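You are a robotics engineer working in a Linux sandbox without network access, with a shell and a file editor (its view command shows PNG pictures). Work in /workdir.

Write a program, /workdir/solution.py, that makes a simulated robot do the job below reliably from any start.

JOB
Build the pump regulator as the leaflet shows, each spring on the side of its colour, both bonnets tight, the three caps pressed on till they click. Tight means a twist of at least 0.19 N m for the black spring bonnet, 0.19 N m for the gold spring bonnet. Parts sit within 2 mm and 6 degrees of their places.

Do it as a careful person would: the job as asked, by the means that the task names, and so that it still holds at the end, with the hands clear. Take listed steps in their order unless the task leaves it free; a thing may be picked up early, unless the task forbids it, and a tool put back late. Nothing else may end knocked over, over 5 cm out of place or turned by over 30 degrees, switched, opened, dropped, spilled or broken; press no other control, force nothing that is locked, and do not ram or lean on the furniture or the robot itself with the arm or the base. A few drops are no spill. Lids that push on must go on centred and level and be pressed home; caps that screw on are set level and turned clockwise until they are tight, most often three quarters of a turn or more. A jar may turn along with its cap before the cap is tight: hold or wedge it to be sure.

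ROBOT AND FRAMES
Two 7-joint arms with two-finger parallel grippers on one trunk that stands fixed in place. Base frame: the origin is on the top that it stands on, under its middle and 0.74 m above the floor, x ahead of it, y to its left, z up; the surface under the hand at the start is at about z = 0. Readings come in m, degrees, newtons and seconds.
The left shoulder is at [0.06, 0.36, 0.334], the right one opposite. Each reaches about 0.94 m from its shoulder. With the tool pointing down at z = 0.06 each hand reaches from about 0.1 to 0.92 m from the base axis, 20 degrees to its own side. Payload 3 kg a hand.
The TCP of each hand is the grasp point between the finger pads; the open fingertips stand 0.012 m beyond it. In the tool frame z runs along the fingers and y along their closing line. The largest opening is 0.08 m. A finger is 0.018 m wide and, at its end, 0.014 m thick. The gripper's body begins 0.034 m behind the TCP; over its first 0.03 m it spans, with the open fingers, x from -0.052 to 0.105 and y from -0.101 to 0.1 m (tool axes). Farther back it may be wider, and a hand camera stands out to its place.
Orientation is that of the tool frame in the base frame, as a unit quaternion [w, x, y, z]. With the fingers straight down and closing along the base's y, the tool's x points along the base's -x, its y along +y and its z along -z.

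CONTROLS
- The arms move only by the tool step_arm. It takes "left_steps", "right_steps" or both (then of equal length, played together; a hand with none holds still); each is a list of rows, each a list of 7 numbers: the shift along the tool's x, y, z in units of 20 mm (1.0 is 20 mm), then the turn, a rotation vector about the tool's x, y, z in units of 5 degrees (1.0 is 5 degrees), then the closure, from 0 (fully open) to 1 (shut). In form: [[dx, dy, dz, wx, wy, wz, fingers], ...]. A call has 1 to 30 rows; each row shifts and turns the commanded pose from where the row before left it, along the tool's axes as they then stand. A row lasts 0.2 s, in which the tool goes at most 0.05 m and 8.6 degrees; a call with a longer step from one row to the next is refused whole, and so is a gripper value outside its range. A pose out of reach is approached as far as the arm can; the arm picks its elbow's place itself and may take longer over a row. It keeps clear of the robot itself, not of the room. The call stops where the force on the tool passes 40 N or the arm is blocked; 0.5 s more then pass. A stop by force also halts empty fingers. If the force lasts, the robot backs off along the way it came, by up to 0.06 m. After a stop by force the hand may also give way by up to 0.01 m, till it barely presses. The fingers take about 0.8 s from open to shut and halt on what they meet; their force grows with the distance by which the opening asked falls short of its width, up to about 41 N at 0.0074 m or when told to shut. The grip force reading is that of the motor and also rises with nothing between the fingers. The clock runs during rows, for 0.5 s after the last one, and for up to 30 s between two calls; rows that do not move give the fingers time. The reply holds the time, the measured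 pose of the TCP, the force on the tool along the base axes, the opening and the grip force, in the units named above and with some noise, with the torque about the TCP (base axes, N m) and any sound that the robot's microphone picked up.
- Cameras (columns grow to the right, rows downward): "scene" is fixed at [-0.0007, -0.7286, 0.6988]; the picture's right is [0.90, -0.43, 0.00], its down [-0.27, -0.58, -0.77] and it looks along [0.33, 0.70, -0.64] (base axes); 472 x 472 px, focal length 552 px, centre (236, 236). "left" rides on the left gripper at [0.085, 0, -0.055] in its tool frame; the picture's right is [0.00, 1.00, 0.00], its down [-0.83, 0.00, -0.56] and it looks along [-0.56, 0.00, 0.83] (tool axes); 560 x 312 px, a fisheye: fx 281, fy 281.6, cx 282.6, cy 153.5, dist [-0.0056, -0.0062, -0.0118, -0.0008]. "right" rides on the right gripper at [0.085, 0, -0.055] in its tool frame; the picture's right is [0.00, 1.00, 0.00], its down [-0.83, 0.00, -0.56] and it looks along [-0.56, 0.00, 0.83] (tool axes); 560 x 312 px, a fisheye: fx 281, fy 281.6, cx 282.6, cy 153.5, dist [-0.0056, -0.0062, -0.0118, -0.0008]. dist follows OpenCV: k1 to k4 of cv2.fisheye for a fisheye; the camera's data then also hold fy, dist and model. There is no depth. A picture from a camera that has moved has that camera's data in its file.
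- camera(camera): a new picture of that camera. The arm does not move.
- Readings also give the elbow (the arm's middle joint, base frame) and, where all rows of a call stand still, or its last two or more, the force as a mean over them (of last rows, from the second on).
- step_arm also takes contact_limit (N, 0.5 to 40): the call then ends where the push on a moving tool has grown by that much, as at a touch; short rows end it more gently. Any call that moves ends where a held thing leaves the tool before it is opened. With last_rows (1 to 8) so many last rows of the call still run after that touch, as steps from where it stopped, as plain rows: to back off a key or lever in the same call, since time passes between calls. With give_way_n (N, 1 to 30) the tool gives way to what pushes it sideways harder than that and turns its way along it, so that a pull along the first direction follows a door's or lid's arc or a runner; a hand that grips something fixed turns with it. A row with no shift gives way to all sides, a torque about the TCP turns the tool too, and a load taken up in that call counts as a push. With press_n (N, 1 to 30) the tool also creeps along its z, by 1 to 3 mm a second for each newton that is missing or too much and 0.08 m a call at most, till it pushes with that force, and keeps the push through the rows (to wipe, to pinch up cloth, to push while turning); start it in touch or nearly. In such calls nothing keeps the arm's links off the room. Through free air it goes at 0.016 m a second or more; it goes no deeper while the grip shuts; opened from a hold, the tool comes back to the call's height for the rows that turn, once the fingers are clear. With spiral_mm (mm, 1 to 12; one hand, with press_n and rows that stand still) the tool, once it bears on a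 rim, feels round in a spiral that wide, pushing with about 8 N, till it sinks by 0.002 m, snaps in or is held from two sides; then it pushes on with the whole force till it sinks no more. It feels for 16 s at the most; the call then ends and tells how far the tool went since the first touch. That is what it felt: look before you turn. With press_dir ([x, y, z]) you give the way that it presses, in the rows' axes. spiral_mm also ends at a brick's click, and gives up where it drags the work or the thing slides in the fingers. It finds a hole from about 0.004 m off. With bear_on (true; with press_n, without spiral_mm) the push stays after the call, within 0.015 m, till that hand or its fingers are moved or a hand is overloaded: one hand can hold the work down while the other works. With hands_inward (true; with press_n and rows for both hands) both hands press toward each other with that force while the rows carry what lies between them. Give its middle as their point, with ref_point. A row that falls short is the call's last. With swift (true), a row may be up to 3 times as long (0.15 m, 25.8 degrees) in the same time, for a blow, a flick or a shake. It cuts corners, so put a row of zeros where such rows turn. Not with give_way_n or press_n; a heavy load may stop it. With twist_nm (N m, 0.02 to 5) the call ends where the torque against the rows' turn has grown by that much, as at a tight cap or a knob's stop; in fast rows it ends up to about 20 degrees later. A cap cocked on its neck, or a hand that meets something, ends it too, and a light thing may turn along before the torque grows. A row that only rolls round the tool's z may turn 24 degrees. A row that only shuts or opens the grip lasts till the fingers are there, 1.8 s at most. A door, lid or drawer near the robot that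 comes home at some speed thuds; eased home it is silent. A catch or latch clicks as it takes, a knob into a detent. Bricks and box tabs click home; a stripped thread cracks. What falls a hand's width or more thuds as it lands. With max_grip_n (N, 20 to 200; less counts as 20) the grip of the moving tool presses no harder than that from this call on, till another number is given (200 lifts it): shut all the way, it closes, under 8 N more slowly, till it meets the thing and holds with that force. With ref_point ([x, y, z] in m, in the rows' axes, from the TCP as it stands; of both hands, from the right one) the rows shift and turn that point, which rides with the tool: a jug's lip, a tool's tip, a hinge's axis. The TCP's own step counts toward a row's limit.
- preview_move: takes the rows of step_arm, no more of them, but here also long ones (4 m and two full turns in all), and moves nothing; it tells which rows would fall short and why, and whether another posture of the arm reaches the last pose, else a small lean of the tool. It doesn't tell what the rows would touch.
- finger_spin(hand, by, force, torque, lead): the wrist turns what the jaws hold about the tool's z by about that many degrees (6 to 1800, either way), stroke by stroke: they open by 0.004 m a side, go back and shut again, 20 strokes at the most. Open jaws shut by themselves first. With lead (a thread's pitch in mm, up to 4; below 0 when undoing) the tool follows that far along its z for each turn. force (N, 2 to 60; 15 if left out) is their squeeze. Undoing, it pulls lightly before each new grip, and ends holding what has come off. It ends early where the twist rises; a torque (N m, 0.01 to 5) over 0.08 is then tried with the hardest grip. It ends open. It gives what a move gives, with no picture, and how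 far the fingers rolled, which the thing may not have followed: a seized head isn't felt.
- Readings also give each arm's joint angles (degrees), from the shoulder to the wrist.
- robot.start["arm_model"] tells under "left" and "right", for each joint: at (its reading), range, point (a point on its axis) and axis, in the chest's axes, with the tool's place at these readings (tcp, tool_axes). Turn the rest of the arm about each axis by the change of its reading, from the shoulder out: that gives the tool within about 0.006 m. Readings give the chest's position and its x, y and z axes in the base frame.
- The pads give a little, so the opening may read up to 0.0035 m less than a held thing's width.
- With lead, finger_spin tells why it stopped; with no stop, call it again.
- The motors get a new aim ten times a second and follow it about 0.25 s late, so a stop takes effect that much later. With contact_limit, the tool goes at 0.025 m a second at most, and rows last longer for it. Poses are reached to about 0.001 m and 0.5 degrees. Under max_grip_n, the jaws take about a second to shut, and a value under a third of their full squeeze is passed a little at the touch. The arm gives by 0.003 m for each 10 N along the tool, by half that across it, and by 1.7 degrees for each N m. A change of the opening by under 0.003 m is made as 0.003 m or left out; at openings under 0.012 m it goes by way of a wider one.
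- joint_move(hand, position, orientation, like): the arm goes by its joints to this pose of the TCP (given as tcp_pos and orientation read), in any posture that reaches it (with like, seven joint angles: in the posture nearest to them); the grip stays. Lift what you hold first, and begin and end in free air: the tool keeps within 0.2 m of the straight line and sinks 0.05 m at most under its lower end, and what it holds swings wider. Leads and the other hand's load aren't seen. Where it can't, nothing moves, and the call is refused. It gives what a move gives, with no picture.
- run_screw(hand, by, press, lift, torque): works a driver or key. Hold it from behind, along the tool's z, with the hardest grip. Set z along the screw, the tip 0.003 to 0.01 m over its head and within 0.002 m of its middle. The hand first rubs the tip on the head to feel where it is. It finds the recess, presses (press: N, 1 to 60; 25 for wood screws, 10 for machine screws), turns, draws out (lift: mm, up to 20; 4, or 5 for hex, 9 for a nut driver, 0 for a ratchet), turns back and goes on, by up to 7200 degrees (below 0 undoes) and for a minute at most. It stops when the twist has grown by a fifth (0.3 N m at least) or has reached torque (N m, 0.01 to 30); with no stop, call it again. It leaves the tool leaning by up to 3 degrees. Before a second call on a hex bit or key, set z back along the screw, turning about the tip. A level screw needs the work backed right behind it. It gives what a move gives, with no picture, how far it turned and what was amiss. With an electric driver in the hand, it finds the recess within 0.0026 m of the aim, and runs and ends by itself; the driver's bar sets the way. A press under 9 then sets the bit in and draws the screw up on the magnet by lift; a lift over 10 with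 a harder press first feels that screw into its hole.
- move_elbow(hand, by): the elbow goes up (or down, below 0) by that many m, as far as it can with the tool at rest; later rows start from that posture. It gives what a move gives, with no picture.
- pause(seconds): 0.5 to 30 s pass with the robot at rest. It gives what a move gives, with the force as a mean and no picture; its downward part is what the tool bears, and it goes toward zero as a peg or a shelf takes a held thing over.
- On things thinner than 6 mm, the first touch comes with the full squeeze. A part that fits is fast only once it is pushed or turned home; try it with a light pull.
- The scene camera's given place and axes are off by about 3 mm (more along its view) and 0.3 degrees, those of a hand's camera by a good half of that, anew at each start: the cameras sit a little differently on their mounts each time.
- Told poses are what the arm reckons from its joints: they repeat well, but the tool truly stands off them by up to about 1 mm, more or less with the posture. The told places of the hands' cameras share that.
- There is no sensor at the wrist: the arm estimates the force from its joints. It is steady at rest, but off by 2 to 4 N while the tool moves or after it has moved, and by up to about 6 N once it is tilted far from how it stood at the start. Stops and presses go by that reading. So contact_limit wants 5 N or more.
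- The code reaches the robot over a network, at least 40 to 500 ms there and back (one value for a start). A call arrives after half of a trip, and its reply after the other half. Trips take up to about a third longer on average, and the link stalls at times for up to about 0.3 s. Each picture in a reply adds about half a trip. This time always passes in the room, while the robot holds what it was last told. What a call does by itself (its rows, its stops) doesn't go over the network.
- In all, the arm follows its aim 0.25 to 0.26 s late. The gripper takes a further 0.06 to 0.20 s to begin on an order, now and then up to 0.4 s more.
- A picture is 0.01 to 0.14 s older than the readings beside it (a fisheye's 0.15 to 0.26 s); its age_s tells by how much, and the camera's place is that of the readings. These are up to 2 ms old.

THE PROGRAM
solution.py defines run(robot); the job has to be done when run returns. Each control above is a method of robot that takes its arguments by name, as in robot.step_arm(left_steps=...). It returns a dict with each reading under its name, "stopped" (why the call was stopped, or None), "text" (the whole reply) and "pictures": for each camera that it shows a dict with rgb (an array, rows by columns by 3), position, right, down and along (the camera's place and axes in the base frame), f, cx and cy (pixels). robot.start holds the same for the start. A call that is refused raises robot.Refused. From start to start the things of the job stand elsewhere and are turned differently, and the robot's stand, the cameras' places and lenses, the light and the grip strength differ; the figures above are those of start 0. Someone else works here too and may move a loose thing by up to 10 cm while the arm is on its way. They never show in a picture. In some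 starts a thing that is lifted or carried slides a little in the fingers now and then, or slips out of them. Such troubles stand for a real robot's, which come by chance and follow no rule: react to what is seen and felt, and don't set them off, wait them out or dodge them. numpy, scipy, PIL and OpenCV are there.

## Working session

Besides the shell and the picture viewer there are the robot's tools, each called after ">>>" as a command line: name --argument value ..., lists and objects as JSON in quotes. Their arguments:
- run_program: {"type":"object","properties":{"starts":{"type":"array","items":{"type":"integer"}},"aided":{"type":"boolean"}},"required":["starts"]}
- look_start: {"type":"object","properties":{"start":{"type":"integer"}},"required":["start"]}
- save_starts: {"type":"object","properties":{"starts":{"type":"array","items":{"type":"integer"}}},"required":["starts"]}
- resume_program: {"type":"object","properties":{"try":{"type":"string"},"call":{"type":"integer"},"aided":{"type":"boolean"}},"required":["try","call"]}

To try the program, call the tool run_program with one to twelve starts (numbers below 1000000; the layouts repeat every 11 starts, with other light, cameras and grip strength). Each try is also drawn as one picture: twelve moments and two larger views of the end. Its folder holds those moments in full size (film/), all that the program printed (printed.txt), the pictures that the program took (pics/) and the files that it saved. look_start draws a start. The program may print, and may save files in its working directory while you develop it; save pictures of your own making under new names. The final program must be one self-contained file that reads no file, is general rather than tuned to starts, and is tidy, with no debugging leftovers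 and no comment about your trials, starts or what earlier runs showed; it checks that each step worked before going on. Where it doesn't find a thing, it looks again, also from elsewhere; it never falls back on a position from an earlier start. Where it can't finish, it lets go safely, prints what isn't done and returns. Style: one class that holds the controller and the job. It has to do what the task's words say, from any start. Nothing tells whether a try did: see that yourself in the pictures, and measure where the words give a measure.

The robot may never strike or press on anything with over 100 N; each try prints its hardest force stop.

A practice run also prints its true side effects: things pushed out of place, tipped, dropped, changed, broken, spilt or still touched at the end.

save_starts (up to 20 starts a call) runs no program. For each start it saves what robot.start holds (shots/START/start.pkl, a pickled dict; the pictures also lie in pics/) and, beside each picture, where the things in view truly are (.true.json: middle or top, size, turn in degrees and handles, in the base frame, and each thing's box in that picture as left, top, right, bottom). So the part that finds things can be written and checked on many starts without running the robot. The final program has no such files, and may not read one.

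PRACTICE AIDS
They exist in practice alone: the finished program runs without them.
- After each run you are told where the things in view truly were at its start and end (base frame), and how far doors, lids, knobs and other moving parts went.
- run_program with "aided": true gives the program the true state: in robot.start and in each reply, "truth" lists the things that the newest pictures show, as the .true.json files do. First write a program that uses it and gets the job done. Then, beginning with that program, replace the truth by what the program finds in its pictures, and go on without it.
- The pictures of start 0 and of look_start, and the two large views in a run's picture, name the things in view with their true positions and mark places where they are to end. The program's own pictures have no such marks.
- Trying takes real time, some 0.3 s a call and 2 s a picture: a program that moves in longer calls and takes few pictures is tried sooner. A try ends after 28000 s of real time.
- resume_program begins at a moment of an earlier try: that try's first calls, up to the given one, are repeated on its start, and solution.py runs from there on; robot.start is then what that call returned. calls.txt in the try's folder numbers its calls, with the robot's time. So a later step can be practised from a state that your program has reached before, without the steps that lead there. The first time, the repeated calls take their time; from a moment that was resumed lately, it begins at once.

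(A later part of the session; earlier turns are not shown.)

```bash
cd /workdir && sed -n 290,545p src/40_job.py; cat src/99_dev.py
```

```text
        found = self.choose(self.resting_options(hand), heights, {hand: 0}, 0.035,
                            lambda *pose: self.handy(self.released(*pose), maps))
        found = found or self.choose(self.resting_options(hand), heights, {hand: 0}, 0.035)
        if not found:
            raise self.Failed(f'there is no room to set the {self.held["kind"]} down')
        _, point, axes, opening = found
        self.reach(hand, point, axes, 0.035)
        if not self.close_in(hand, point, axes, 0.01, 0.005, 6):
            self.close_in(hand, point, axes, -0.006, 0.0015, 5)
        state(self, hand, 'set down %.1f' % ((self.pose(hand)[0] - point)[2] * 1000))
        self.let_go(hand, opening, self.released(*self.pose(hand)), 0.06)

    def let_go(self, hand, opening, thing, rise):
        self.held = None
        self.things.append(thing)
        self.set_jaws(hand, opening)
        self.lift(hand, self.pose(hand)[0] + rise * UP)

    def grasp_for(self, step):
        """The part for a step that is easiest to take, and the grasp; or else a neighbour that is in the way."""
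        def ways(thing):
            handover = 9 * (self.stance(thing) == 'upright')
            hands = {hand: cost + handover * (hand not in able) for hand, cost in self.either_hand().items()}
            return self.grasp_options(thing), self.relief(thing), hands

        def ease(thing):
            return next(self.rank(*ways(thing)), (np.inf,))[0]

        def apart(thing):
            return np.linalg.norm(self.middle(thing) - self.middle(things[0]))

        things, able = self.search(step), self.hands_for(step)
        neighbours = [thing for thing in sorted(self.loose(), key=apart)[1:4] if apart(thing) < 0.13]
        for thing in (sorted(things, key=ease) if len(things) > 1 else things) + neighbours:
            grasp = self.choose(*ways(thing))
            if grasp:
                return thing, grasp
        self.misjudged.append(things[0])
        self.doubt(things[0])
        raise self.Upset('the part is out of reach')

    def fetch(self, step):
        """Gets a step's part into a hand that can fit it, top up and along the fingers; returns that hand."""
        thing, grasp = self.grasp_for(step)
        self.pick(thing, grasp)
        hand, lean = grasp[0], 90 - self.slope(-self.held['axis'][2])
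        straight = lean < (3 if step.fitting == 'screwed' else 11.5)
        stands_out = self.held['foot'][2] > (PARTS[step.kind].grip - 3) * MM
        if not (thing['kind'] == step.kind and straight and stands_out and hand in self.hands_for(step)):
            raise self.Upset('the part has to be set down first')
        return hand

    # ---------------------------------------------------------------- fitting the parts

    def shows(self, thing, views, hidden=()):
        """Tells whether views show a part's colour and outline where it is meant to stand."""
        colour, pieces = PARTS[thing['kind']].colour, self.hulls(thing, 48)
        if not pieces:
            mouth = [self.circle(thing['foot'] * [1, 1, 0] + 0.068 * UP, UP, 0.0065)]
            log('   jet', [self.share(view, colour, mouth) for view in views])
            return max(self.share(view, colour, mouth) for view in views) > 0.15
        if 'spool' in thing['kind']:
            return self.bore_light(thing['foot'] * [1, 1, 0] + 0.078 * UP, views) > 0.55
        _, _, found = self.fit(views, [(pieces, colour)], thing['foot'],
                               self.shifts(0.002, UP) + self.shifts(0.001, (1, 0, 0), (0, 1, 0)), hidden)
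        log('   shows', thing['kind'], round(found, 2), [round(self.share(view, colour, pieces, hidden), 2) for view in views])
        return found > 0.36 and max(self.share(view, colour, pieces, hidden) for view in views) > 0.45

    def bore_light(self, mouth, views):
        """How bright a bore's mouth is beside its boss: dark when it is empty, bright with a spool in it."""
        rings, ratios = np.stack([self.circle(mouth, UP, radius * MM) for radius in (4.5, 10.3)]), []
        for view in views:
            pixels = self.project(view, rings)
            if self.sample(view['clear'].astype(np.uint8), pixels).mean() > 0.7:
                bore, boss = np.median(self.sample(view['rgb'], pixels).max(2), 1)
                ratios.append(bore / (boss + 1))
        log('   bore', np.round(ratios, 2))
        return np.median(ratios or [0.0])

    def share(self, view, colour, pieces, hidden=()):
        """How much of what a view shows of some pieces has a colour."""
        shown = view['shares'][colour][self.cover(view, pieces) & view['clear'] & ~self.cover(view, hidden, 2)]
        return shown.sum() / 255 / (len(shown) + 1)

    def present(self, hand, step):
        """Holds the part upright over its port; returns the tool's pose at which the foot meets the rim."""
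        tilt, rim = TILTS[self.slopes_held().argmax()], self.port(step.side) + step.rim * MM * UP
        options = [(abs(yaw) / 5, rim + 0.003 * UP - self.frame(yaw, tilt) @ self.held['foot'], (yaw, tilt, 0),
                    self.opening(hand) + 0.012) for yaw in range(-180, 180, 20)]
        found = self.choose(options, self.relief(), {hand: 0}, 0.02)
        if not found:
            self.unfit.append((hand, step))
            raise self.Upset('this hand cannot bring the part to its port')
        _, point, axes, _ = found
        self.reach(hand, point, axes, 0.025)
        view = self.look(hand)
        if not self.sits_fast(hand, view):
            raise self.Upset('the part has slid in the fingers')
        stack = [thing for thing in self.things if 'step' in thing and thing['step'].side == step.side]
        if stack and stack[-1]['step'].fitting == 'laid':
            if not self.shows(stack[-1], [view], self.hulls(self.carried(*self.pose(hand)))):
                self.doubt(stack[-1])
                raise self.Upset('the part below has been knocked off')
        return rim - axes @ self.held['foot'], axes

    def lower(self, hand, step, entry, axes):
        """Lowers the held part past its rim, feeling for the opening; tells whether it has gone in."""
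        firm = step.fitting in ('sunk', 'snapped') or step.kind == 'spring seat'
        inside = entry[2] - (step.rim - step.inside) * MM
        for x, y in WIDE_AIMS if firm else FINE_AIMS:
            place = entry + axes @ [x, y, 0] * MM * [1, 1, 0]
            self.move(hand, place + 0.004 * UP, axes, 0.005)
            self.settle(hand, place + 0.004 * UP, axes)
            self.move(hand, place - (step.rim - step.low) * MM * UP, axes, 0.002, contact_limit=5)
            state(self, hand, 'peck %s sunk %.1f of %.1f' % ((x, y), (entry[2] - self.pose(hand)[0][2]) * 1000, step.rim - step.inside))
            if firm and self.pose(hand)[0][2] > inside:
                self.play(hand, self.still(hand, 2), press_n=4 if 'spool' in step.kind else 6, spiral_mm=3, press_dir=(-axes[2]).tolist())
                state(self, hand, 'spiral sunk %.1f' % ((entry[2] - self.pose(hand)[0][2]) * 1000))
                log('   ', [l for l in self.now['text'].split('\n') if not l.startswith(('left', 'right', 'chest', 't:', 'truth'))][:4])
            if self.pose(hand)[0][2] < inside and (step.fitting != 'snapped' or self.press_home(hand)):
                return True
            self.move(hand, self.pose(hand)[0] * [1, 1, 0] + (entry[2] + 0.004) * UP, axes, 0.005)
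        return False

    def press_home(self, hand):
        """Presses straight down, harder and harder, till a click is heard."""
        for push in (16, 23, 30):
            if not self.clicked:
                self.play(hand, self.still(hand, 8), press_n=push, press_dir=(-self.pose(hand)[1][2]).tolist())
                state(self, hand, 'press %d' % push)
        return self.clicked

    def stands_twist(self, hand):
        """Tells whether the bonnet between the fingers stands against being turned on."""
        self.set_jaws(hand, 0.0)
        stop = self.play(hand, [[0, 0, 0, 0, 0, 0.2, 1.0]] * 15, twist_nm=TWIST)
        state(self, hand, 'twist')
        return 'torque' in str(stop)

    def screw_down(self, hand, step):
        """Runs the bonnet between the fingers down; tells whether it got tight."""
        self.held = None
        for _ in range(5):
            self.note(self.robot.finger_spin(hand=hand, by=720, force=30, torque=TWIST, lead=PITCH))
            self.turned += self.now['fingers rolled']
            state(self, hand, 'spin %s' % self.now.get('fingers rolled'))
            stop, astray = self.now['stopped'], np.linalg.norm((self.pose(hand)[0] - self.port(step.side))[:2])
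            if astray > 0.005 or stop and 'twist' not in stop:
                return False
            if stop and self.turned > LEAST_TURN and self.stands_twist(hand):
                return True
        if self.turned < 90:
            self.turned = 0.0
        return False

    def grip_again(self, step):
        """Brings a hand back round a bonnet that has been started on its thread; returns that hand."""
        thing, part = self.search(step)[0], PARTS[step.kind]
        point = self.port(step.side) + (step.rest + 3 + part.grip) * MM * UP
        options = [(abs(yaw) / 5, point, (yaw, 0, 0), (part.width + 16) * MM) for yaw in range(-180, 180, 20)]
        self.retire(self.active)
        found = self.choose(options, self.relief(thing), dict.fromkeys(self.hands_for(step), 0), 0.045)
        if not found:
            raise self.Failed(f'the {step.kind} is out of reach')
        hand, _, axes, opening = found
        self.closure[hand] = 1 - opening / 0.08
        self.reach(hand, point, axes, 0.045)
        for height in (0.035, 0.0):
            if self.close_in(hand, point, axes, height, 0.005, 8):
                self.lift(hand, point + 0.045 * UP)
                raise self.Upset('the fingers do not get round the bonnet')
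            self.settle(hand, point + height * UP, axes)
        self.things = self.others(thing)
        return hand

    def insert(self, hand, step):
        """Brings the held part into its port."""
        entry, axes = self.present(hand, step)
        self.clicked = False
        if not self.lower(hand, step, entry, axes):
            raise self.Upset('the part did not go in')

    def finish(self, hand, step):
        """Tightens a part if it is a bonnet, lets go of it and checks that it is in place."""
        thing, opening = self.fitted(step), (PARTS[step.kind].width + 13) * MM
        if step.fitting == 'screwed' and not self.screw_down(hand, step):
            self.let_go(hand, opening, self.started(step), 0.035)
            raise self.Upset('the bonnet is not tight yet')
        self.turned = 0.0
        self.let_go(hand, opening, thing, 0.035)
        if step.fitting not in STANDOFF:
            if not self.hulls(thing):
                yaw = self.angles(self.pose(hand)[1])[0]
                self.move(hand, self.port(step.side) + 0.125 * UP + 0.06 * self.heading(yaw), self.frame(yaw))
            if not self.shows(thing, [self.look(hand)]):
                self.doubt(thing)
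                raise self.Upset('the part is not in its place')

    def work(self):
        """Takes the steps in their order, and begins a step again when it is upset."""
        tries, reason = dict.fromkeys(STEPS, 0), None
        while self.steps_left():
            step = self.steps_left()[0]
            log('=====', step.kind, step.side, self.now['t']) if not tries[step] else None
            tries[step] += 1
            if tries[step] > 24:
                raise self.Failed(f'the {step.kind} could not be fitted: {reason}')
            try:
                if self.held:
                    self.set_down(self.active)
                if self.turned:
                    hand = self.grip_again(step)
                else:
                    hand = self.fetch(step)
                    self.insert(hand, step)
                self.finish(hand, step)
            except self.Upset as upset:
                reason = str(upset)
                log('UPSET', upset) if 'set down first' not in reason else None

    def inspect(self):
        """Looks at the finished regulator, and names the caps and bonnets that do not show in their places."""
        views = self.views_from(self.active, [(*self.port(0)[:2], 0.2, 0)])
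        for step in STEPS:
            if views and step.fitting in STANDOFF and not self.shows(self.fitted(step), views):
                print(f'The {step.kind} was fitted, but does not show in its place.')

    def run(self):
        """Does the job; where it cannot, it says what is left and lets go safely."""
        try:
            self.clear_arms()
            self.survey()
            self.work()
            self.inspect()
        except (self.Failed, self.robot.Refused) as reason:
            print(f'Not done ({reason}): ' + ', '.join(step.kind for step in self.steps_left()))
        self.withdraw()
        log('END', self.now['t'])

    def withdraw(self):
        """Sets down what is still held and takes the hand clear."""
        for _ in range(3):
            try:
                if self.held:
                    self.set_down(self.active)
                if self.active:
                    self.retire(self.active, PARKED)
                return
            except (self.Failed, self.Upset, self.robot.Refused) as reason:
                print(f'The hand is not clear yet: {reason}')


def run(robot):
    Assembler(robot).run()


np.set_printoptions(precision=4, suppress=True, linewidth=200)
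OWN = {}
LOG = open('log.txt', 'w')
COUNT = [0]
def log(*a):
    print(*a, file=LOG, flush=True)

def keep(self, hand, reply):
    import pickle, sys
    COUNT[0] += 1
    f = sys._getframe(2)
    tag = f.f_code.co_name
    state = {k: getattr(self, k, None) for k in ('things', 'carriers', 'body', 'leaflet', 'held', 'stack')}
    state['things'] = [dict(t, step=tuple(t['step'])) if 'step' in t else t for t in state['things']]
    state['cameras'] = {h: {k: v for k, v in c.items() if k != 'lens'} for h, c in self.cameras.items()}
    pickle.dump(dict(pic=reply['pictures'][hand], truth=reply.get('truth'), now={k: v for k, v in self.now.items() if k not in ('pictures', 'truth', 'text')}, hand=hand, tag=tag, state=state), open('s%03d_%s.pkl' % (COUNT[0], tag), 'wb'))
    log('  [pic %d %s t=%s]' % (COUNT[0], tag, self.now['t']))
    self.truth = reply.get('truth')
    for t in self.truth or []: TRUTH.setdefault(t['name'], []).append((COUNT[0], t))

TRUTH = {}
def tell(self, *things):
    for thing in things:
        c = TRUTH.get(thing['kind'], [])[-6:]
        m = self.middle(thing)
        if c:
            n, t = min(c, key=lambda e: np.linalg.norm(m - e[1]['centre']) + 1e-3 * (COUNT[0] - e[0]))
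            log('         truth', thing['kind'], self.stance(thing), m, 'err', np.round((m - t['centre']) * 1000, 1), 'tilt', t['tilt'], 'age', COUNT[0] - n)
        else:
            log('         known', thing['kind'], self.stance(thing), m)

def state(self, hand, tag):
    log('  ', tag, self.pose(hand)[0], 'F', self.force(hand), 'T', self.now[hand + '_torque'], 'w', self.opening(hand), self.now[hand + '_grasp_force'], self.now['stopped'], 't', self.now['t'])
```

```bash
cd /workdir && cat src/20_see.py
```

```text
    # ---------------------------------------------------------------- pictures

    def look(self, hand):
        self.note(self.robot.pause(seconds=0.5))
        reply = self.robot.camera(camera=hand)
        keep(self, hand, reply)
        return self.view(hand, reply['pictures'][hand])

    @staticmethod
    def lens_map(picture):
        """For each pixel of a view, where it lies in the fisheye picture."""
        lens = np.array([[picture['f'], 0, picture['cx']], [0, picture['fy'], picture['cy']], [0, 0, 1]])
        ideal = np.array([[VIEW_FOCUS, 0, VIEW_SIZE[0] / 2], [0, VIEW_FOCUS, VIEW_SIZE[1] / 2], [0, 0, 1]])
        return cv2.fisheye.initUndistortRectifyMap(lens, np.array(picture['dist'], float), np.eye(3), ideal,
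                                                   tuple(VIEW_SIZE.tolist()), cv2.CV_32FC1)

    def view(self, hand, picture):
        """A picture made ready for use: straightened, balanced and sorted by colour."""
        camera = self.cameras[hand]
        if 'lens' not in camera:
            camera['lens'] = self.lens_map(picture)
        rgb = cv2.remap(np.asarray(picture['rgb'], np.uint8), *camera['lens'], cv2.INTER_CUBIC)
        framed = cv2.remap(np.ones(picture['rgb'].shape[:2], np.uint8), *camera['lens'], cv2.INTER_NEAREST)
        at, tool = self.pose(hand)
        axes = Rotation.from_matrix(np.array([picture[key] for key in ('right', 'down', 'along')]).T).as_matrix()
        view = dict(hand=hand, at=at, tool=tool, place=(picture['position'] - at) @ tool, axes=tool.T @ axes)
        fingers = [at + piece @ tool.T for piece in self.finger_pieces(self.opening(hand))]
        view['clear'] = (cv2.erode(framed, np.ones((7, 7), np.uint8)) > 0) & ~self.cover(view, fingers, 3)
        view['robot'] = self.cover(view, self.own_pieces() + self.link_pieces(hand), 5)
        if 'bench' not in camera:
            area = self.cover(view, [self.block(ORIGIN, (100, 440), (-500, 550), (0,))]) & view['clear']
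            camera['bench'] = np.median(rgb[area] / (rgb[area].mean(1, keepdims=True) + 1), 0).astype(np.float32)
        shares = self.colour_shares(rgb / camera['bench'])
        return dict(view, rgb=rgb, shares={name: (255 * share).astype(np.uint8) for name, share in shares.items()})

    @classmethod
    def colour_shares(cls, rgb):
        """For each colour and for the bare bench, how much of each pixel shows it."""
        red, green, blue = cv2.split(cv2.GaussianBlur(rgb, (0, 0), 0.8))
        tint = 3 * np.dstack([red - green, green - blue]) / (red + green + blue + 12)[..., None]
        nearest = (tint @ cls.unit(np.array([COLOURS[name] for name in FAINTEST], np.float32)).T).argmax(2)
        strength = cv2.magnitude(tint[..., 0], tint[..., 1])
        share = np.clip(strength / np.array(list(FAINTEST.values()), np.float32)[nearest] - 0.5, 0, 1)
        shares = {name: share * (nearest == k) for k, name in enumerate(FAINTEST)}
        shares['blue'] = shares['grey'] * np.clip((strength - 0.41) / 0.18, 0, 1)
        shares['grey'] = shares['grey'] - shares['blue']
        return {**shares, 'bench': 1 - share}

    @staticmethod
    def finger_pieces(opening):
        half = opening / MM / 2
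        sections = [[(9, half, half + 14, 12), (10, half - 1, half + 16, -10)],
                    [(10, half + 2, half + 16, -8), (11, half + 10, half + 34, -34)]]
        return [np.array([(x, sign * y, z) for width, inner, outer, z in section for x in (-width, width)
                          for y in (inner, outer)]) * MM for section in sections for sign in (1, -1)]

    def link_pieces(self, looking):
        """Convex pieces round the links of both arms and round the other hand."""
        ball = np.vstack([self.circle(UP * np.sin(rise), UP, np.cos(rise), 8) for rise in (-1.1, -0.4, 0.4, 1.1)])
        pieces = []
        for hand in SIDE:
            tcp, _, points, _ = self.forward(hand, np.radians([self.now[hand + '_joint angles']]))
            links = [(points[0, 1], points[0, 3], 0.085)]
            if hand != looking:
                links += [(points[0, 3], points[0, 5], 0.08), (points[0, 5], tcp[0], 0.12)]
            pieces += [np.vstack([start + radius * ball, end + radius * ball]) for start, end, radius in links]
        return pieces

    def seen_from(self, view, points):
        """Points in the frame of a view's camera, its mounting error taken out."""
        camera = self.cameras[view['hand']]
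        local = ((points - view['at']) @ view['tool'] - camera['offset']) @ camera['turn']
        return (local - view['place']) @ view['axes']

    @staticmethod
    def flatten(local):
        return VIEW_FOCUS * local[..., :2] / np.maximum(local[..., 2:], 0.005) + VIEW_SIZE / 2

    def project(self, view, points):
        return self.flatten(self.seen_from(view, points))

    def outline(self, view, piece):
        """The convex outline of a piece in a view, cut off just before the camera."""
        local = self.seen_from(view, piece)
        front, back = local[local[:, 2] > 0.01], local[local[:, 2] <= 0.01]
        if len(back):
            share = (front[:, None, 2:] - 0.01) / (front[:, None, 2:] - back[:, 2:])
            front = np.vstack([front, (front[:, None] + share * (back - front[:, None])).reshape(-1, 3)])
        return cv2.convexHull(self.flatten(front).astype(np.float32))[:, 0] if len(front) > 2 else None

    def cover(self, view, pieces, margin=0):
        """The pixels that some pieces cover."""
        mask = np.zeros(VIEW_SIZE[::-1], np.uint8)
        for outline in (self.outline(view, piece) for piece in pieces):
            if outline is not None:
                cv2.fillPoly(mask, [np.round(outline).astype(np.int32)], 1)
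        return cv2.dilate(mask, cv2.getStructuringElement(cv2.MORPH_ELLIPSE, (2 * margin + 1,) * 2)) > 0

    @staticmethod
    def sample(image, pixels):
        pixels = pixels.astype(np.float32)
        return cv2.remap(image, pixels[..., 0], pixels[..., 1], cv2.INTER_LINEAR).astype(np.float32)

    # ---------------------------------------------------------------- fitting edges

    def rim_points(self, view, pieces, spacing=3.0):
        """Points along the joint outline of convex pieces, and its outward normals in the view."""
        outlines, points, normals = [self.outline(view, piece) for piece in pieces], [], []
        for piece, own in zip(pieces, outlines):
            if self.seen_from(view, piece)[:, 2].min() < 0.015:
                continue
            flat = self.project(view, piece).astype(np.float32)
            order = cv2.convexHull(flat, returnPoints=False)[:, 0]
            order = np.append(order, order[0])
            sides = np.diff(flat[order], axis=0)
            along = np.append(0, np.cumsum(np.linalg.norm(sides, axis=1)))
            stations = np.arange(spacing / 2, along[-1], max(spacing, along[-1] / 120))
            side = np.searchsorted(along, stations) - 1
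            spots = np.stack([np.interp(stations, along, values) for values in piece[order].T], 1)
            outward = self.unit(sides[side, ::-1] * [1, -1])
            beyond = self.project(view, spots) + 1.5 * outward
            bare = [all(other is own or other is None or cv2.pointPolygonTest(other, tuple(pixel), False) < 0
                        for other in outlines) for pixel in beyond]
            points.append(spots[bare])
            normals.append(outward[bare])
        return np.vstack([np.zeros((0, 3))] + points), np.vstack([np.zeros((0, 2))] + normals)

    def edge_response(self, view, pixels, normals, colour, offsets):
        """How much each offset along the normals looks like the edge of a thing of that colour."""
        line = pixels[:, None] + offsets[:, None] * normals[:, None]
        along = np.array([-1.5, 0, 1.5])[:, None, None, None] * (normals[:, ::-1] * [1, -1])[:, None]
        inner, outer = (sum(self.sample(view['rgb'], line + shift + step * normals[:, None]) for shift in along)
                        / self.cameras[view['hand']]['bench'] for step in (-1, 1))
        change = (inner - outer) / (inner.mean((1, 2), keepdims=True) + 40)
        bright = change.mean(2)
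        if colour in ('light', 'dark'):
            response = np.maximum(bright if colour == 'light' else -bright, 0)
        else:
            tint = -np.diff(change, axis=2)
            toward = tint @ self.unit(np.array(COLOURS[colour]))
            inside = self.sample(view['shares'][colour], line - 2 * normals[:, None]) / 255
            outside = self.sample(view['shares']['bench'], line + 3 * normals[:, None]).max(1, keepdims=True) / 255
            response = 2 * np.maximum(toward, 0) + (0.7 - 0.55 * outside) * np.abs(bright) * (colour == 'grey')
            response *= 0.2 + 0.8 * inside
        return response / (response.max(1, keepdims=True) + 0.06)

    def align(self, views, shapes, moves, hidden=()):
        """Fits shapes (pieces, colour) to the edges in views.

        moves(view) lists the widest motion that is tried in each direction, as a shift and a turn about the origin.
        Returns how much of each motion it took, and how much of the outline was found."""
        offsets, slopes, responses = np.arange(-24, 24.1, 0.25), [], []
        for view in views:
            usable = (view['clear'] & ~self.cover(view, hidden, 2)).astype(np.float32)
            motion = np.array(moves(view))
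            for pieces, colour in shapes:
                points, normals = self.rim_points(view, pieces)
                pixels = self.project(view, points)
                seen = self.sample(usable, pixels[None])[0] > 0.5 if len(points) else []
                if np.any(seen):
                    points, normals, pixels = points[seen], normals[seen], pixels[seen]
                    nudged = points + 0.01 * (motion[:, None, :3] + np.cross(motion[:, None, 3:], points))
                    slope = 100 * ((self.project(view, nudged) - pixels) * normals).sum(2)
                    slopes.append(np.vstack([slope, np.full(len(points), 0.8)]))
                    near = np.abs(offsets) < np.linalg.norm(slope, axis=0).max() + 3
                    responses.append(np.zeros((len(points), len(offsets)), np.float32))
                    responses[-1][:, near] = self.edge_response(view, pixels, normals, colour, offsets[near])
        if sum(len(response) for response in responses) < 12:
            return np.zeros(len(motion)), 0.0
        amounts, found = self.best_fit(np.hstack(slopes), np.vstack(responses), offsets)
        return amounts[:-1], found

    @staticmethod
    def best_fit(slopes, responses, offsets):
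        """The amounts of motion that carry most outline points onto edges: a wide search, then least squares."""
        def score(tries, blur):
            index = np.clip(np.round((tries @ slopes - offsets[0]) * 4).astype(int), 0, len(offsets) - 1)
            return cv2.GaussianBlur(responses, (0, 1), blur)[np.arange(len(responses)), index].mean(-1)

        dice, best = np.random.default_rng(0), np.zeros(len(slopes))
        for width, blur in ((1.0, 5.0), (0.5, 3.0), (0.25, 2.0), (0.12, 1.0)):
            tries = np.clip(best + width * dice.uniform(-1, 1, (800, len(best))), -1, 1)
            tries[0] = best
            best = tries[np.argmax(score(tries, blur) - 0.01 * (tries ** 2).sum(1))]
        for window in np.linspace(1.5, 0.9, 14):
            pull = responses ** 3 * np.exp(-0.5 * ((offsets - (best @ slopes)[:, None]) / window) ** 2)
            trust = pull.sum(1) + 1e-9
            weighted = slopes * trust / trust.max()
            best = np.linalg.solve(weighted @ slopes.T + 0.15 * np.eye(len(best)), weighted @ (pull @ offsets / trust))
        return best, float(score(best, 0.5))

    @staticmethod
    def shifts(size, *directions):
        return [np.append(size * np.asarray(direction), (0, 0, 0)) for direction in directions]

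    @staticmethod
    def turns(degrees, pivot, *axes):
        return [np.radians(degrees) * np.append(np.cross(pivot, axis), axis) for axis in axes]

    def fit(self, views, shapes, pivot, moves, hidden=()):
        """Aligns shapes that move as one; returns the pivot's shift, the turn and how much outline was found."""
        amounts, found = self.align(views, shapes, lambda view: moves, hidden)
        shift, spin = np.split(amounts @ moves, 2)
        return shift + np.cross(spin, pivot), Rotation.from_rotvec(spin).as_matrix(), found
```

```bash
cd /workdir && cat src/30_find.py; cat dev/sum.py dev/st.sh dev/lab.py dev/ranks.py; ls dev; ls runs | tail -20
```

```text
    # ---------------------------------------------------------------- finding the fixtures

    @staticmethod
    def grid(xs, ys, cell):
        x, y = np.meshgrid(np.arange(*xs, cell), np.arange(*ys, cell), indexing='ij')
        return np.dstack([x, y, np.zeros_like(x)])

    def plan(self, views, images, points):
        """The mean of what the views' images show at a grid of points; near views count more."""
        total, weights = 0.0, 0.4
        for view, image in zip(views, images):
            local = self.seen_from(view, points)
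            pixels = self.flatten(local)
            weight = np.minimum(0.35 / np.linalg.norm(local, axis=-1), 1.3) ** 2
            weight *= self.sample((image != 0).astype(np.float32), pixels)
            total, weights = total + weight * self.sample(image, pixels), weights + weight
        return total / weights

    def evidence(self, view, colour, hidden=()):
        """An image that is 1 where a colour shows, -1 on the bare bench and 0 where neither can be told."""
        shares = view['shares']
        shown = shares[colour] * ~(view['robot'] | self.cover(view, hidden, 2))
        return (shown.astype(np.float32) - shares['bench']) * view['clear'] / 255

    def find_block(self, views, colour, height, x, y, area, yaws, hidden=()):
        """The place where a level rectangle (its spans in mm) of a colour stands out best from the bench."""
        points = self.grid(*area, 0.004)
        plan = self.plan(views, [self.evidence(view, colour, hidden) for view in views], points + height * UP)
        size = (int(np.hypot(np.abs(x).max(), np.abs(y).max()) / 4) + 5) * 0.004
        pattern, best = self.grid((-size, size + MM), (-size, size + MM), 0.004) / MM, (0.0, None)
        for yaw in yaws:
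            a, b = pattern @ self.heading(yaw), pattern @ self.heading(yaw + 90)
            outside = np.max([x[0] - a, a - x[1], y[0] - b, b - y[1]], 0)
            kernel = np.clip(-outside / 2, -1, 1) * (outside < 14)
            scores = cv2.filter2D(plan, -1, kernel / np.abs(kernel).sum(), borderType=cv2.BORDER_CONSTANT)
            if scores.max() > best[0]:
                best = scores.max(), dict(centre=points.reshape(-1, 3)[scores.argmax()], yaw=float(yaw))
        log('block', colour, best)
        return best[1] if best[0] > 0.25 else None

    def fit_place(self, views, place, shapes, reach, turn, hidden=()):
        """Moves a place on the bench till the shapes that stand there meet the views' edges."""
        for share in (1.0, 0.4):
            moves = self.shifts(reach * share, (1, 0, 0), (0, 1, 0)) + self.turns(turn * share, place['centre'], UP)
            shift, spin, found = self.fit(views, shapes(place), place['centre'], moves, hidden)
            place.update(centre=place['centre'] + shift, yaw=place['yaw'] + self.bearing(spin[:, 0]))
        return found

    def slab(self, place, length, width, corner, heights):
        """A block with rounded upright edges, all in mm."""
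        return np.vstack([self.circle(centre, UP, corner * MM, 12) for centre in self.block(
            place, (corner - length / 2, length / 2 - corner), (corner - width / 2, width / 2 - corner), heights)])

    def body_shapes(self, body):
        return [([self.slab(body, 88, 220, 3, (0, 10))], 'blue'), ([self.slab(body, 56, 156, 8, (68,))], 'grey')]

    def carrier_shapes(self, carrier):
        return [([self.slab(carrier, 150, 40, 4, (0, 18))], 'grey')]

    def leaflet_piece(self, leaflet):
        return np.vstack([self.block(leaflet, (0, 193), (-210, 210), (0,)),
                          self.block(leaflet, (186, 193), (-210, 210), (265,))])

    def find_body(self, views):
        """Finds the regulator's body; which is its red side is told later, from close by."""
        self.body = self.find_block(views, 'blue', 0.01, (-44, 44), (-110, 110), ((0.1, 0.6), (-0.5, 0.5)),
                                    range(-90, 90, 3))
        if self.body:
            self.fit_place(views, self.body, self.body_shapes, 0.007, 3)

    def find_fixtures(self, views):
        """Finds the leaflet and the two carriers."""
        self.carriers = []
        self.leaflet = self.find_block(views, 'grey', 0.0, (0, 200), (-210, 210), ((0.3, 0.8), (-0.55, 0.65)),
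                                       range(-30, 31, 2), self.fixed_pieces())
        if self.leaflet:
            log('leaflet', self.fit_place(views, self.leaflet, lambda place: [([self.leaflet_piece(place)], 'grey')], 0.012, 2))
        for _ in range(2):
            carrier = self.find_block(views, 'grey', 0.016, (-75, 75), (-20, 20), ((0.0, 0.62), (-0.56, 0.62)),
                                      range(-180, 0, 4), self.scenery())
            if carrier:
                log('carrier', self.fit_place(views, carrier, self.carrier_shapes, 0.006, 4, self.scenery()))
                self.carriers.append(carrier)

    def bore_shapes(self, narrow):
        """The sharp edges on top of the empty body, with the narrow bore on a given side."""
        discs = [(0, 68, 6.7, 'dark'), (narrow, 77, 6.3, 'dark'), (-narrow, 77, 7.8, 'dark'),
                 (1, 78, 12.8, 'light'), (-1, 78, 12.8, 'light')]
        return [([self.circle(self.port(side) + z * MM * UP, UP, radius * MM, 48)], shade)
                for side, z, radius, shade in discs] + self.body_shapes(self.body)[1:]

    def calibrate(self, hand, views):
        """Fits the body and the mounting error of a hand's camera to views; the narrow bore marks the red side."""
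        def moves(view):
            return (self.shifts(size, (1, 0, 0), (0, 1, 0)) + self.turns(turn, self.body['centre'], UP)
                    + self.shifts(-size, *view['tool'].T) + self.turns(-turn, view['at'], *view['tool'].T))

        camera = self.cameras[hand]
        for size, turn in ((0.005, 0.3), (0.003, 0.6), (0.0015, 0.4), (0.001, 0.4)):
            fits = {narrow: self.align(views, self.bore_shapes(narrow), moves) for narrow in (1, -1)}
            narrow = max(fits, key=lambda narrow: fits[narrow][1])
            amounts, found = fits[narrow]
            log('   sides', [round(fit[1], 2) for fit in fits.values()])
            self.body = dict(centre=self.body['centre'] + size * np.append(amounts[:2], 0),
                             yaw=self.body['yaw'] + turn * amounts[2] + 90 * (1 - narrow))
            camera.update(offset=camera['offset'] + size * amounts[3:6],
                          turn=Rotation.from_rotvec(np.radians(turn) * amounts[6:]).as_matrix() @ camera['turn'])
        log('calibrated', hand, self.body, camera['offset'], np.degrees(Rotation.from_matrix(camera['turn']).as_rotvec()), found)
        if found > 0.55:
            camera['body'] = self.body

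    def find_bench(self, views):
        """Marks the cells of the height map that lie on the bench top."""
        points = self.grid(*BENCH, 0.004)
        plan = self.plan(views, [(view['shares']['bench'] / np.float32(127) - 1) * view['clear'] for view in views], points)
        bare = cv2.morphologyEx((plan > 0.2).astype(np.uint8), cv2.MORPH_OPEN, np.ones((5, 5), np.uint8))
        _, labels, sizes, _ = cv2.connectedComponentsWithStats(bare)
        top = points[labels == 1 + sizes[1:, cv2.CC_STAT_AREA].argmax()]
        self.bench = cv2.erode(self.height_map([top + UP]), np.ones((7, 7), np.uint8)) > 0

    def scenery(self):
        """Convex pieces of the body, the carriers and the leaflet."""
        return self.fixed_pieces() + ([self.leaflet_piece(self.leaflet)] if self.leaflet else [])

    # ---------------------------------------------------------------- finding the parts

    def posed(self, kind, spot, slope, heading=0.0):
        """A part that rests with its middle over a spot, its axis rising at a slope toward a heading."""
        axis = self.heading(heading) * np.cos(np.radians(slope)) + UP * np.sin(np.radians(slope))
        thing = dict(kind=kind, foot=spot - axis * self.length(kind) / 2, axis=axis)
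        thing['foot'][2] += spot[2] - np.vstack(self.hulls(thing))[:, 2].min()
        return thing

    def match(self, thing, views, images, reach):
        """Slides a part over the bench to where its outline holds the most evidence, and notes how well it fits."""
        steps = self.grid((-reach, reach + 1e-6), (-reach, reach + 1e-6), max(0.5 * MM, reach / 14))
        pieces, sums, area = self.hulls(thing, 16), np.zeros((*steps.shape[:2], 2)), 1.0
        for view, image in zip(views, images):
            local = self.seen_from(view, self.middle(thing) + steps)
            pixels = self.flatten(local)
            centre = pixels[len(steps) // 2, len(steps) // 2]
            if local[..., 2].min() < 0.04 or np.any(np.abs(centre - VIEW_SIZE / 2) > VIEW_SIZE / 2 + 20):
                continue
            flat = [cv2.convexHull(self.project(view, piece).astype(np.float32))[:, 0] for piece in pieces]
            corner, far = np.floor(np.vstack(flat).min(0)) - 1, np.ceil(np.vstack(flat).max(0)) + 2
            mask = np.zeros((3 * (far - corner)).astype(int)[::-1], np.float32)
            for outline in flat:
                cv2.fillConvexPoly(mask, np.round(3 * (outline - corner) + 1).astype(np.int32), 1)
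            mask = cv2.resize(mask, None, fx=1 / 3, fy=1 / 3, interpolation=cv2.INTER_AREA)
            span = np.ceil(np.abs(pixels - centre).max((0, 1))) + 1
            patch = self.sample(image, self.grid(*np.stack([corner - span, far + span], 1), 1).transpose(1, 0, 2))
            held, told = (cv2.matchTemplate(layer, mask, cv2.TM_CCORR) for layer in (patch, np.abs(patch)))
            held = (held + cv2.dilate(held, np.ones((3, 3), np.uint8))) / 2
            sums += self.sample(np.dstack([held, told]), pixels - centre + span)
            area += mask.sum()
        best = np.unravel_index(sums[..., 0].argmax(), steps.shape[:2])
        score, told = sums[best]
        return dict(thing, foot=thing['foot'] + steps[best], score=score - 0.08 * (area - told),
                    fit=score / (told + 20), seen=told / area)

    def poses_near(self, kind, spot, views, images):
        """The best place near a spot for each of the ways in which a part can rest."""
        def best(slope, headings, place, reach):
            things = [self.posed(kind, place * [1, 1, 0] + spot * UP, slope, heading) for heading in headings]
            return max((self.match(thing, views, images, reach) for thing in things), key=lambda thing: thing['score'])

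        plain, length = len(PARTS[kind].rings) == 1, self.length(kind)
        poses = [best(slope, [0], spot, 0.012) for slope in ([90] if plain or length > 0.03 else [90, -90])]
        for slope in PARTS[kind].lies:
            rough = best(slope, range(0, 180 if plain else 360, 20), spot, 0.008 + length / 3)
            for flip in [0] if plain else [0, 180]:
                thing = best(slope, self.bearing(rough['axis']) + flip + np.array([-8, 0, 8]), self.middle(rough), 0.008)
                poses.append(best(slope, self.bearing(thing['axis']) + np.array([-4, 0, 4]), self.middle(thing), 0.004))
        return poses

    def colour_evidence(self, views, colour, known):
        """Evidence for a colour in each view, without what the scenery and the known parts account for."""
        hidden = [piece for thing in known for piece in self.hulls(thing)]
        if colour == 'grey':
            hidden += self.scenery()
        else:
            hidden += [self.leaflet_piece(self.leaflet)] if self.leaflet else []
            hidden += [self.block(self.body, (-28, 28), (-78, 78), (36, 60))] * (colour in ('red', 'green'))
        return [self.evidence(view, colour, hidden) for view in views]

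    def refine(self, thing, views, reach=0.003, hidden=()):
        """A part moved over the bench, and turned if it lies, till its outline meets the edges in the views."""
        middle, colour = self.middle(thing), PARTS[thing['kind']].colour
        moves = self.shifts(reach, (1, 0, 0), (0, 1, 0))
        if self.stance(thing) == 'lying':
            moves += self.turns(6, middle, UP)
        shift, spin, found = self.fit(views, [(self.hulls(thing, 48), colour)], middle, moves, hidden)
        return dict(thing, foot=middle + shift + spin @ (thing['foot'] - middle), axis=spin @ thing['axis'], edges=found)

    def hollow_on_top(self, cap, views):
        """Above 0 where the views show that a tamper cap's dark, open end is the one taken for its top."""
        radius, votes = PARTS[cap['kind']].rings[0][2] * MM, 0.0
        for sign, centre in ((1, cap['foot'] + cap['axis'] * self.length(cap['kind'])), (-1, cap['foot'])):
            spots = np.stack([self.circle(centre, cap['axis'], share * radius) for share in (0.25, 0.82)])
            for view in views:
                sight = view['at'] + view['tool'] @ view['place'] - centre
                facing = sign * cap['axis'] @ self.unit(sight)
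                pixels = self.project(view, spots)
                if facing > 0.3 and self.sample(view['clear'].astype(np.uint8), pixels).all():
                    middle, rim = np.median(self.sample(view['rgb'], pixels).max(2), 1)
                    votes += sign * facing * np.clip(0.75 - middle / (rim + 1), -0.25, 0.25) / np.linalg.norm(sight)
        return votes

    def right_way_up(self, thing, views):
        """A part as it is, or turned end for end if the views show it so."""
        turned = dict(thing, foot=thing['foot'] + thing['axis'] * self.length(thing['kind']), axis=-thing['axis'])
        if 'tamper' in thing['kind']:
            log('   hollow', round(self.hollow_on_top(thing, views), 2))
            return turned if self.hollow_on_top(thing, views) > 0 else thing
        if len(PARTS[thing['kind']].rings) > 1 and self.length(thing['kind']) < 0.03 and self.stance(thing) != 'lying':
            turned = self.refine(turned, views)
            log('   flip', round(thing['edges'], 2), round(turned['edges'], 2))
            return turned if turned['edges'] > thing['edges'] + 0.06 else thing
        return thing

    def spools_in_carriers(self, views, kinds, area):
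        """The spools that stand in the carriers' holes."""
        holes = [hole for carrier in self.carriers for hole in self.block(carrier, (-50, 0, 50), (0,), (6,))
                 if all(low < value < high for value, (low, high) in zip(hole, area))]
        found = []
        for kind in ('pressure spool', 'flow spool'):
            taken = [thing['foot'] for thing in self.things + found]
            tries = [self.refine(dict(kind=kind, foot=hole, axis=UP, sunk=12), views, 0.0015) for hole in holes
                     if kind in kinds and all(np.linalg.norm(hole - foot) > 0.01 for foot in taken)]
            log('   holes', kind, [round(t['edges'], 2) for t in tries])
            best = max(tries, key=lambda thing: thing['edges'], default=None)
            if best and best['edges'] > 0.42:
                found.append(best)
        return found

    @staticmethod
    def count_like(thing, things):
        """How many of some parts are of a part's kind and rest just like it."""
        return sum(other['kind'] == thing['kind'] and other['axis'] @ thing['axis'] > 0.95
                   and np.linalg.norm(other['foot'] - thing['foot']) < 0.004 for other in things)

    def detect(self, views, kinds, area=BENCH):
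        """Looks in an area for parts of the listed kinds, apart from those already known."""
        points = self.grid(*area, MAP_CELL)
        points[..., 2] = self.at_points(self.height_map(self.fixed_pieces()), points)
        free = self.at_points(self.bench & (self.own < 0.04), points)
        found = self.spools_in_carriers(views, kinds, area)
        wanted = list(kinds)
        for thing in found:
            wanted.remove(thing['kind'])
        for colour in ('yellow', 'red', 'green', 'brass', 'grey'):
            fresh, misses = free.copy(), 0
            while misses < 4 and any(PARTS[kind].colour == colour for kind in wanted):
                images = self.colour_evidence(views, colour, self.things + found)
                plan = cv2.GaussianBlur(self.plan(views, images, points + 0.008 * UP), (0, 0), 2.0) * fresh
                if plan.max() < 0.2:
                    break
                spot = points.reshape(-1, 3)[plan.argmax()]
                tries = [thing for kind in PARTS if PARTS[kind].colour == colour
                         for thing in self.poses_near(kind, spot, views, images)]
                most = max(thing['score'] for thing in tries)
                near = sorted(views, key=lambda view: np.linalg.norm(self.seen_from(view, spot)))[:12]
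                tries = [self.refine(thing, near) for thing in tries if thing['score'] >= most - 0.25 * abs(most)]
                thing = max(tries, key=lambda thing: thing['score'] / abs(most) + 1.5 * thing['edges']
                            + 0.1 * (thing['kind'] in wanted) + 0.07 * thing['axis'][2]
                            - 0.3 * self.count_like(thing, self.misjudged))
                log('   blob', colour, spot, round(plan.max(), 2), [(t['kind'], self.stance(t), int(t['score']), round(t['fit'], 2), round(t['seen'], 2), round(t['edges'], 2)) for t in sorted(tries, key=lambda t: -t['score'])[:4]])
                if thing['kind'] in wanted and thing['fit'] > 0.6 and thing['seen'] > 0.25:
                    wanted.remove(thing['kind'])
                    found.append(self.right_way_up(thing, near))
                else:
                    misses += 1
                    fresh &= np.linalg.norm((points - spot)[..., :2], axis=2) > 0.015
        return found
"""One compact report per run: only what was out of the ordinary, and the extremes of the checks."""
import sys,re,glob,collections
for run in sys.argv[1:]:
  for d in sorted(glob.glob('/workdir/runs/'+run+'*')):
    L=open(d+'/log.txt').read().replace('np.float64','').replace('np.float32','').split('\n')
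    step='survey'; ev=collections.OrderedDict(); lo={}; pecks=collections.Counter(); press={}; spin=collections.Counter(); end=''; cal=[]
    def low(k,v): lo[k]=min(lo.get(k,9),v)
    def add(x): ev.setdefault(step,[]).append(x)
    for l in L:
        w=l.split()
        if not w: continue
        if w[0]=='=====': step=' '.join(w[1:-1])
        elif w[0]=='UPSET': add(' '.join(w[1:]).replace('the part ',''))
        elif w[0] in('LOST','TOUCH'): add(w[0])
        elif w[0]=='look' : add('LR')
        elif w[0]=='set': add('set'+w[2])
        elif w[0]=='leaflet' and step!='survey': add('SURVEY')
        elif w[0]=='calibrated': cal.append(round(float(w[-1]),2))
        elif w[0]=='peck': pecks[step]+=1
        elif w[0]=='press': press[step]=w[1]
        elif w[0]=='spin': spin[step]+=float(w[1])
        elif w[0]=='twist' and 'torque grew' not in l: add('NOT TIGHT')
        elif w[0]=='travel' and (' None ' not in l or float(re.search(r'miss (\S+)',l).group(1))>0.008): add('TRAVEL '+l[l.index('miss'):][:70])
        elif w[0]=='swing' and ' None ' not in l: add('SWING')
        elif w[0] in('sits','shows'):
            m=re.match(r'\s*\w+ ([a-z ]+) ([0-9.]+)',l); low(w[0]+' '+m.group(1).split()[-1],float(m.group(2)))
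            if w[0]=='sits':
                z=float(re.search(r'\[([^\]]*)\]',l).group(1).split()[2])
                if z<-1.5: add('slid %.1f'%z)
        elif w[0]=='confirm': low('confirm',float(re.search(r'edges (\S+)',l).group(1)))
        elif w[0]=='sidestep': add('SIDESTEP')
        elif w[0]=='END': end=w[1]
        if 'passed its limit' in l and not l.strip().startswith('['): add('FORCE '+w[0]+' '+re.search(r'limit at (\d+)',l).group(1) if re.search(r'limit at (\d+)',l) else '')
    print('##',d.split('/')[-1],'L%d'%(int(d.split('start')[1])%11),'end',end,'cal',cal,'press',list(press.values()),'spin',[int(v) for v in spin.values()],'pecks',{k:v for k,v in pecks.items() if v>1})
    print('   low',{k:v for k,v in lo.items() if v<0.5})
    for k,v in ev.items():
        if not (len(v)==1 and v[0].startswith('set')): print('   ',k,':',', '.join(v)[:420])
    pr=open(d+'/printed.txt').read().strip()
    if pr: print('    PRINTED:',pr[-400:])
#!/bin/bash
# one step's log: dev/st.sh run from to [lines] [width] [exclude]
sed -e 's/np.float64//g; s/np.float32//g' /workdir/runs/$1/log.txt | awk -v a="===== $2" -v b="===== $3" '$0 ~ a {f=1} $0 ~ b {f=0} f' | grep -v -E "${6:-blob|holes|^chosen|arrived 0.028|^swing}" | head -${4:-70} | cut -c1-${5:-175}
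import sys, os, glob, pickle, types, time, numpy as np, cv2
sys.path.insert(0, '/workdir/dev')
from data import *
from scipy.spatial.transform import Rotation
cwd = os.getcwd(); os.chdir('/tmp')
S = types.ModuleType('S')
_src = ''.join(open(f).read() for f in sorted(glob.glob('/workdir/src/[0-9]*.py')))
open('/tmp/S_src.py', 'w').write(_src)
exec(compile(_src, '/tmp/S_src.py', 'exec'), S.__dict__)
os.chdir(cwd)
MM, UP = S.MM, S.UP
class Fake:
    def __init__(s, n=0): s.start = pickle.load(open(f'/workdir/shots/{n % 11}/start.pkl', 'rb'))
def fresh(n=0): return S.Assembler(Fake(n))
def tool_of(pic):
    C = np.array([pic['right'], pic['down'], pic['along']]).T
    a = np.radians(34.1); M = np.array([[0, 1, 0], [-np.cos(a), 0, -np.sin(a)], [-np.sin(a), 0, np.cos(a)]]).T
    R = Rotation.from_matrix(C @ M.T).as_matrix()
    return np.array(pic['position']) - R @ [0.085, 0, -0.055], R
def mkview(a, hand, pic, now=None):
    if now is None:
        at, R = tool_of(pic); q = Rotation.from_matrix(R).as_quat()
        now = dict(a.now); now[hand + '_tcp_pos'] = at; now[hand + '_orientation'] = [q[3], *q[:3]]; now[hand + '_grip_width'] = 0.08
        other = 'left' if hand == 'right' else 'right'
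        now[hand + '_joint angles'] = np.degrees(a.inverse(hand, at[None], R[None])[0][0])
        now[other + '_joint angles'] = np.degrees(a.inverse(other, np.array([[0.25, S.SIDE[other] * 0.76, 0.38]]), a.frame(np.array([0.0])))[0][0])
    a.now = now
    return a.view(hand, pic)
def sview(a, run, n):
    p = seq(run, n); v = mkview(a, p['hand'], p['pic'], p['now']); v['truth'] = p['truth']; v['tag'] = p['tag']; v['now'] = p['now']
    return v
PAL = dict(grey=(200, 200, 200), brass=(40, 120, 200), yellow=(0, 255, 255), red=(0, 0, 255), green=(0, 200, 0), blue=(255, 80, 0))
def bgr(a, v): return v['rgb'][..., ::-1].copy()
def classes(v):
    im = sum(v['shares'][c][..., None] * np.array(p, np.float32) / 255 for c, p in PAL.items())
    im[~v['clear']] = im[~v['clear']] * 0.4 + (60, 0, 60); im[v['robot']] = im[v['robot']] * 0.5 + (0, 40, 0)
    return im.clip(0, 255).astype(np.uint8)
def draw(a, v, im, pieces, col=(255, 0, 255), sc=1, off=(0, 0)):
    pts, _ = a.rim_points(v, pieces)
    for p in (a.project(v, pts) - off + 0.5) * sc - 0.5:
        if abs(p).max() < 1e4: cv2.circle(im, tuple(np.round(p * 4).astype(int).tolist()), 3, col, -1, cv2.LINE_AA, 2)
def crop(a, v, centre, half, sc, shapes=(), text=''):
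    c = np.round(a.project(v, centre)).astype(int); im = cv2.copyMakeBorder(bgr(a, v), 400, 400, 400, 400, cv2.BORDER_CONSTANT)
    c = np.clip(c, -200, [1000, 600]); o = c - half
    im = cv2.resize(im[400 + o[1]:400 + o[1] + 2 * half, 400 + o[0]:400 + o[0] + 2 * half], None, fx=sc, fy=sc, interpolation=cv2.INTER_CUBIC)
    for pieces, col in shapes: draw(a, v, im, pieces, col, sc, o)
    im = cv2.rotate(im, cv2.ROTATE_180); cv2.putText(im, text, (2, 12), 0, 0.42, (255, 255, 255), 1)
    return im
def sheet(ims, cols, path='/tmp/a.png'):
    H = max(i.shape[0] for i in ims); W = max(i.shape[1] for i in ims)
    out = np.zeros(((len(ims) + cols - 1) // cols * H, cols * W, 3), np.uint8)
    for k, im in enumerate(ims): out[k // cols * H:k // cols * H + im.shape[0], k % cols * W:k % cols * W + im.shape[1]] = im
    cv2.imwrite(path, out)

def run18(s):
    a = fresh(s); vs = []; T = {}
    for n in range(1, 29):
        try: v = sview(a, f'018_start{s}', n)
        except Exception: break
        v['n'] = (n - 1) % 14; vs.append(v)
        for t in v['truth']: T[t['name'], tuple(np.round(t['centre'], 2))] = t
    y = [t for t in T.values() if t['name'] == 'right spool carrier'][0]['centre'][1] - 0.24
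    return a, vs, list(T.values()), np.array([0.32, round(y, 2), 0])

def restore(run, n, a=None):
    """Assembler and view as they were at picture n of a run of the real job."""
    p = seq(run, n); s = int(run.split('start')[1])
    if a is None: a = fresh(s)
    st = p['state']
    for h in st['cameras']:
        a.cameras[h] = {**({'lens': a.cameras[h]['lens']} if 'lens' in a.cameras[h] else {}), **st['cameras'][h]}
    for k in ('things', 'carriers', 'body', 'leaflet', 'held'): setattr(a, k, st[k])
    a.active = p['hand']
    v = mkview(a, p['hand'], p['pic'], p['now']); v['truth'] = p['truth']; v['tag'] = p['tag']; v['n'] = n
    return a, v
def tags(run): return [(int(os.path.basename(f)[1:4]), os.path.basename(f)[5:-4]) for f in sorted(glob.glob(f'/workdir/runs/{run}/s*.pkl'))]
import sys,itertools; sys.path.insert(0,'/workdir/dev')
from lab import *
ORDER=[s.kind for s in S.STEPS]
W=pickle.load(open('/workdir/dev/worlds.pkl','rb'))
def world(L):
    a=fresh(L); a.__dict__.update(pickle.loads(pickle.dumps(W[L]))); return a
if __name__=='__main__':
  for L in range(11):
    a=world(L); out=[]
    t0=time.time()
    todo=sorted(a.things,key=lambda t:ORDER.index(t['kind']))
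    for t in todo:
        r=list(itertools.islice(a.rank(a.grasp_options(t),a.relief(t),dict(left=0,right=0)),1))
        if not r:
            keep=a.things; a.things=[t]; r=list(itertools.islice(a.rank(a.grasp_options(t),a.relief(t),dict(left=0,right=0)),1)); a.things=keep
            out.append(f"\n     {t['kind']}: {'BLOCKED' if r else 'NONE'} {a.middle(t)} body {a.body['centre'][1]:.2f}")
        elif r[0][0]>9 or np.linalg.norm(t['foot'])<0.13: out.append(f"\n     {t['kind']} {a.middle(t)[:2].round(3)}: {r[0][0]:.1f} {r[0][1][0]} {np.round(r[0][2][2])} own {r[0][2][0]:.1f} {S.OWN[r[0][1],id(r[0][2])]};".replace('np.float64',''))
        a.things=[x for x in a.things if x is not t]
    print(L,round(time.time()-t0,1),*out)
base.py
cal.py
cam.py
data.py
fake.py
kin.py
lab.py
lay.py
lg.sh
mkworlds.py
mont.py
pm.py
prep.py
ranks.py
st.sh
sum.py
survey_script.py
sv.py
t_cue.py
t_detect.py
t_flip.py
t_grey.py
t_grey2.py
t_shown.py
t_slide.py
t_stand.py
t_tri.py
worlds.pkl
034_start67
034_start68
034_start69
034_start70
034_start71
035_start67
036_start67
037_start67
038_start66
038_start67
038_start71
038_start72
038_start73
038_start74
038_start75
038_start76
038_start77
038_start78
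038_start79
038_start80
```

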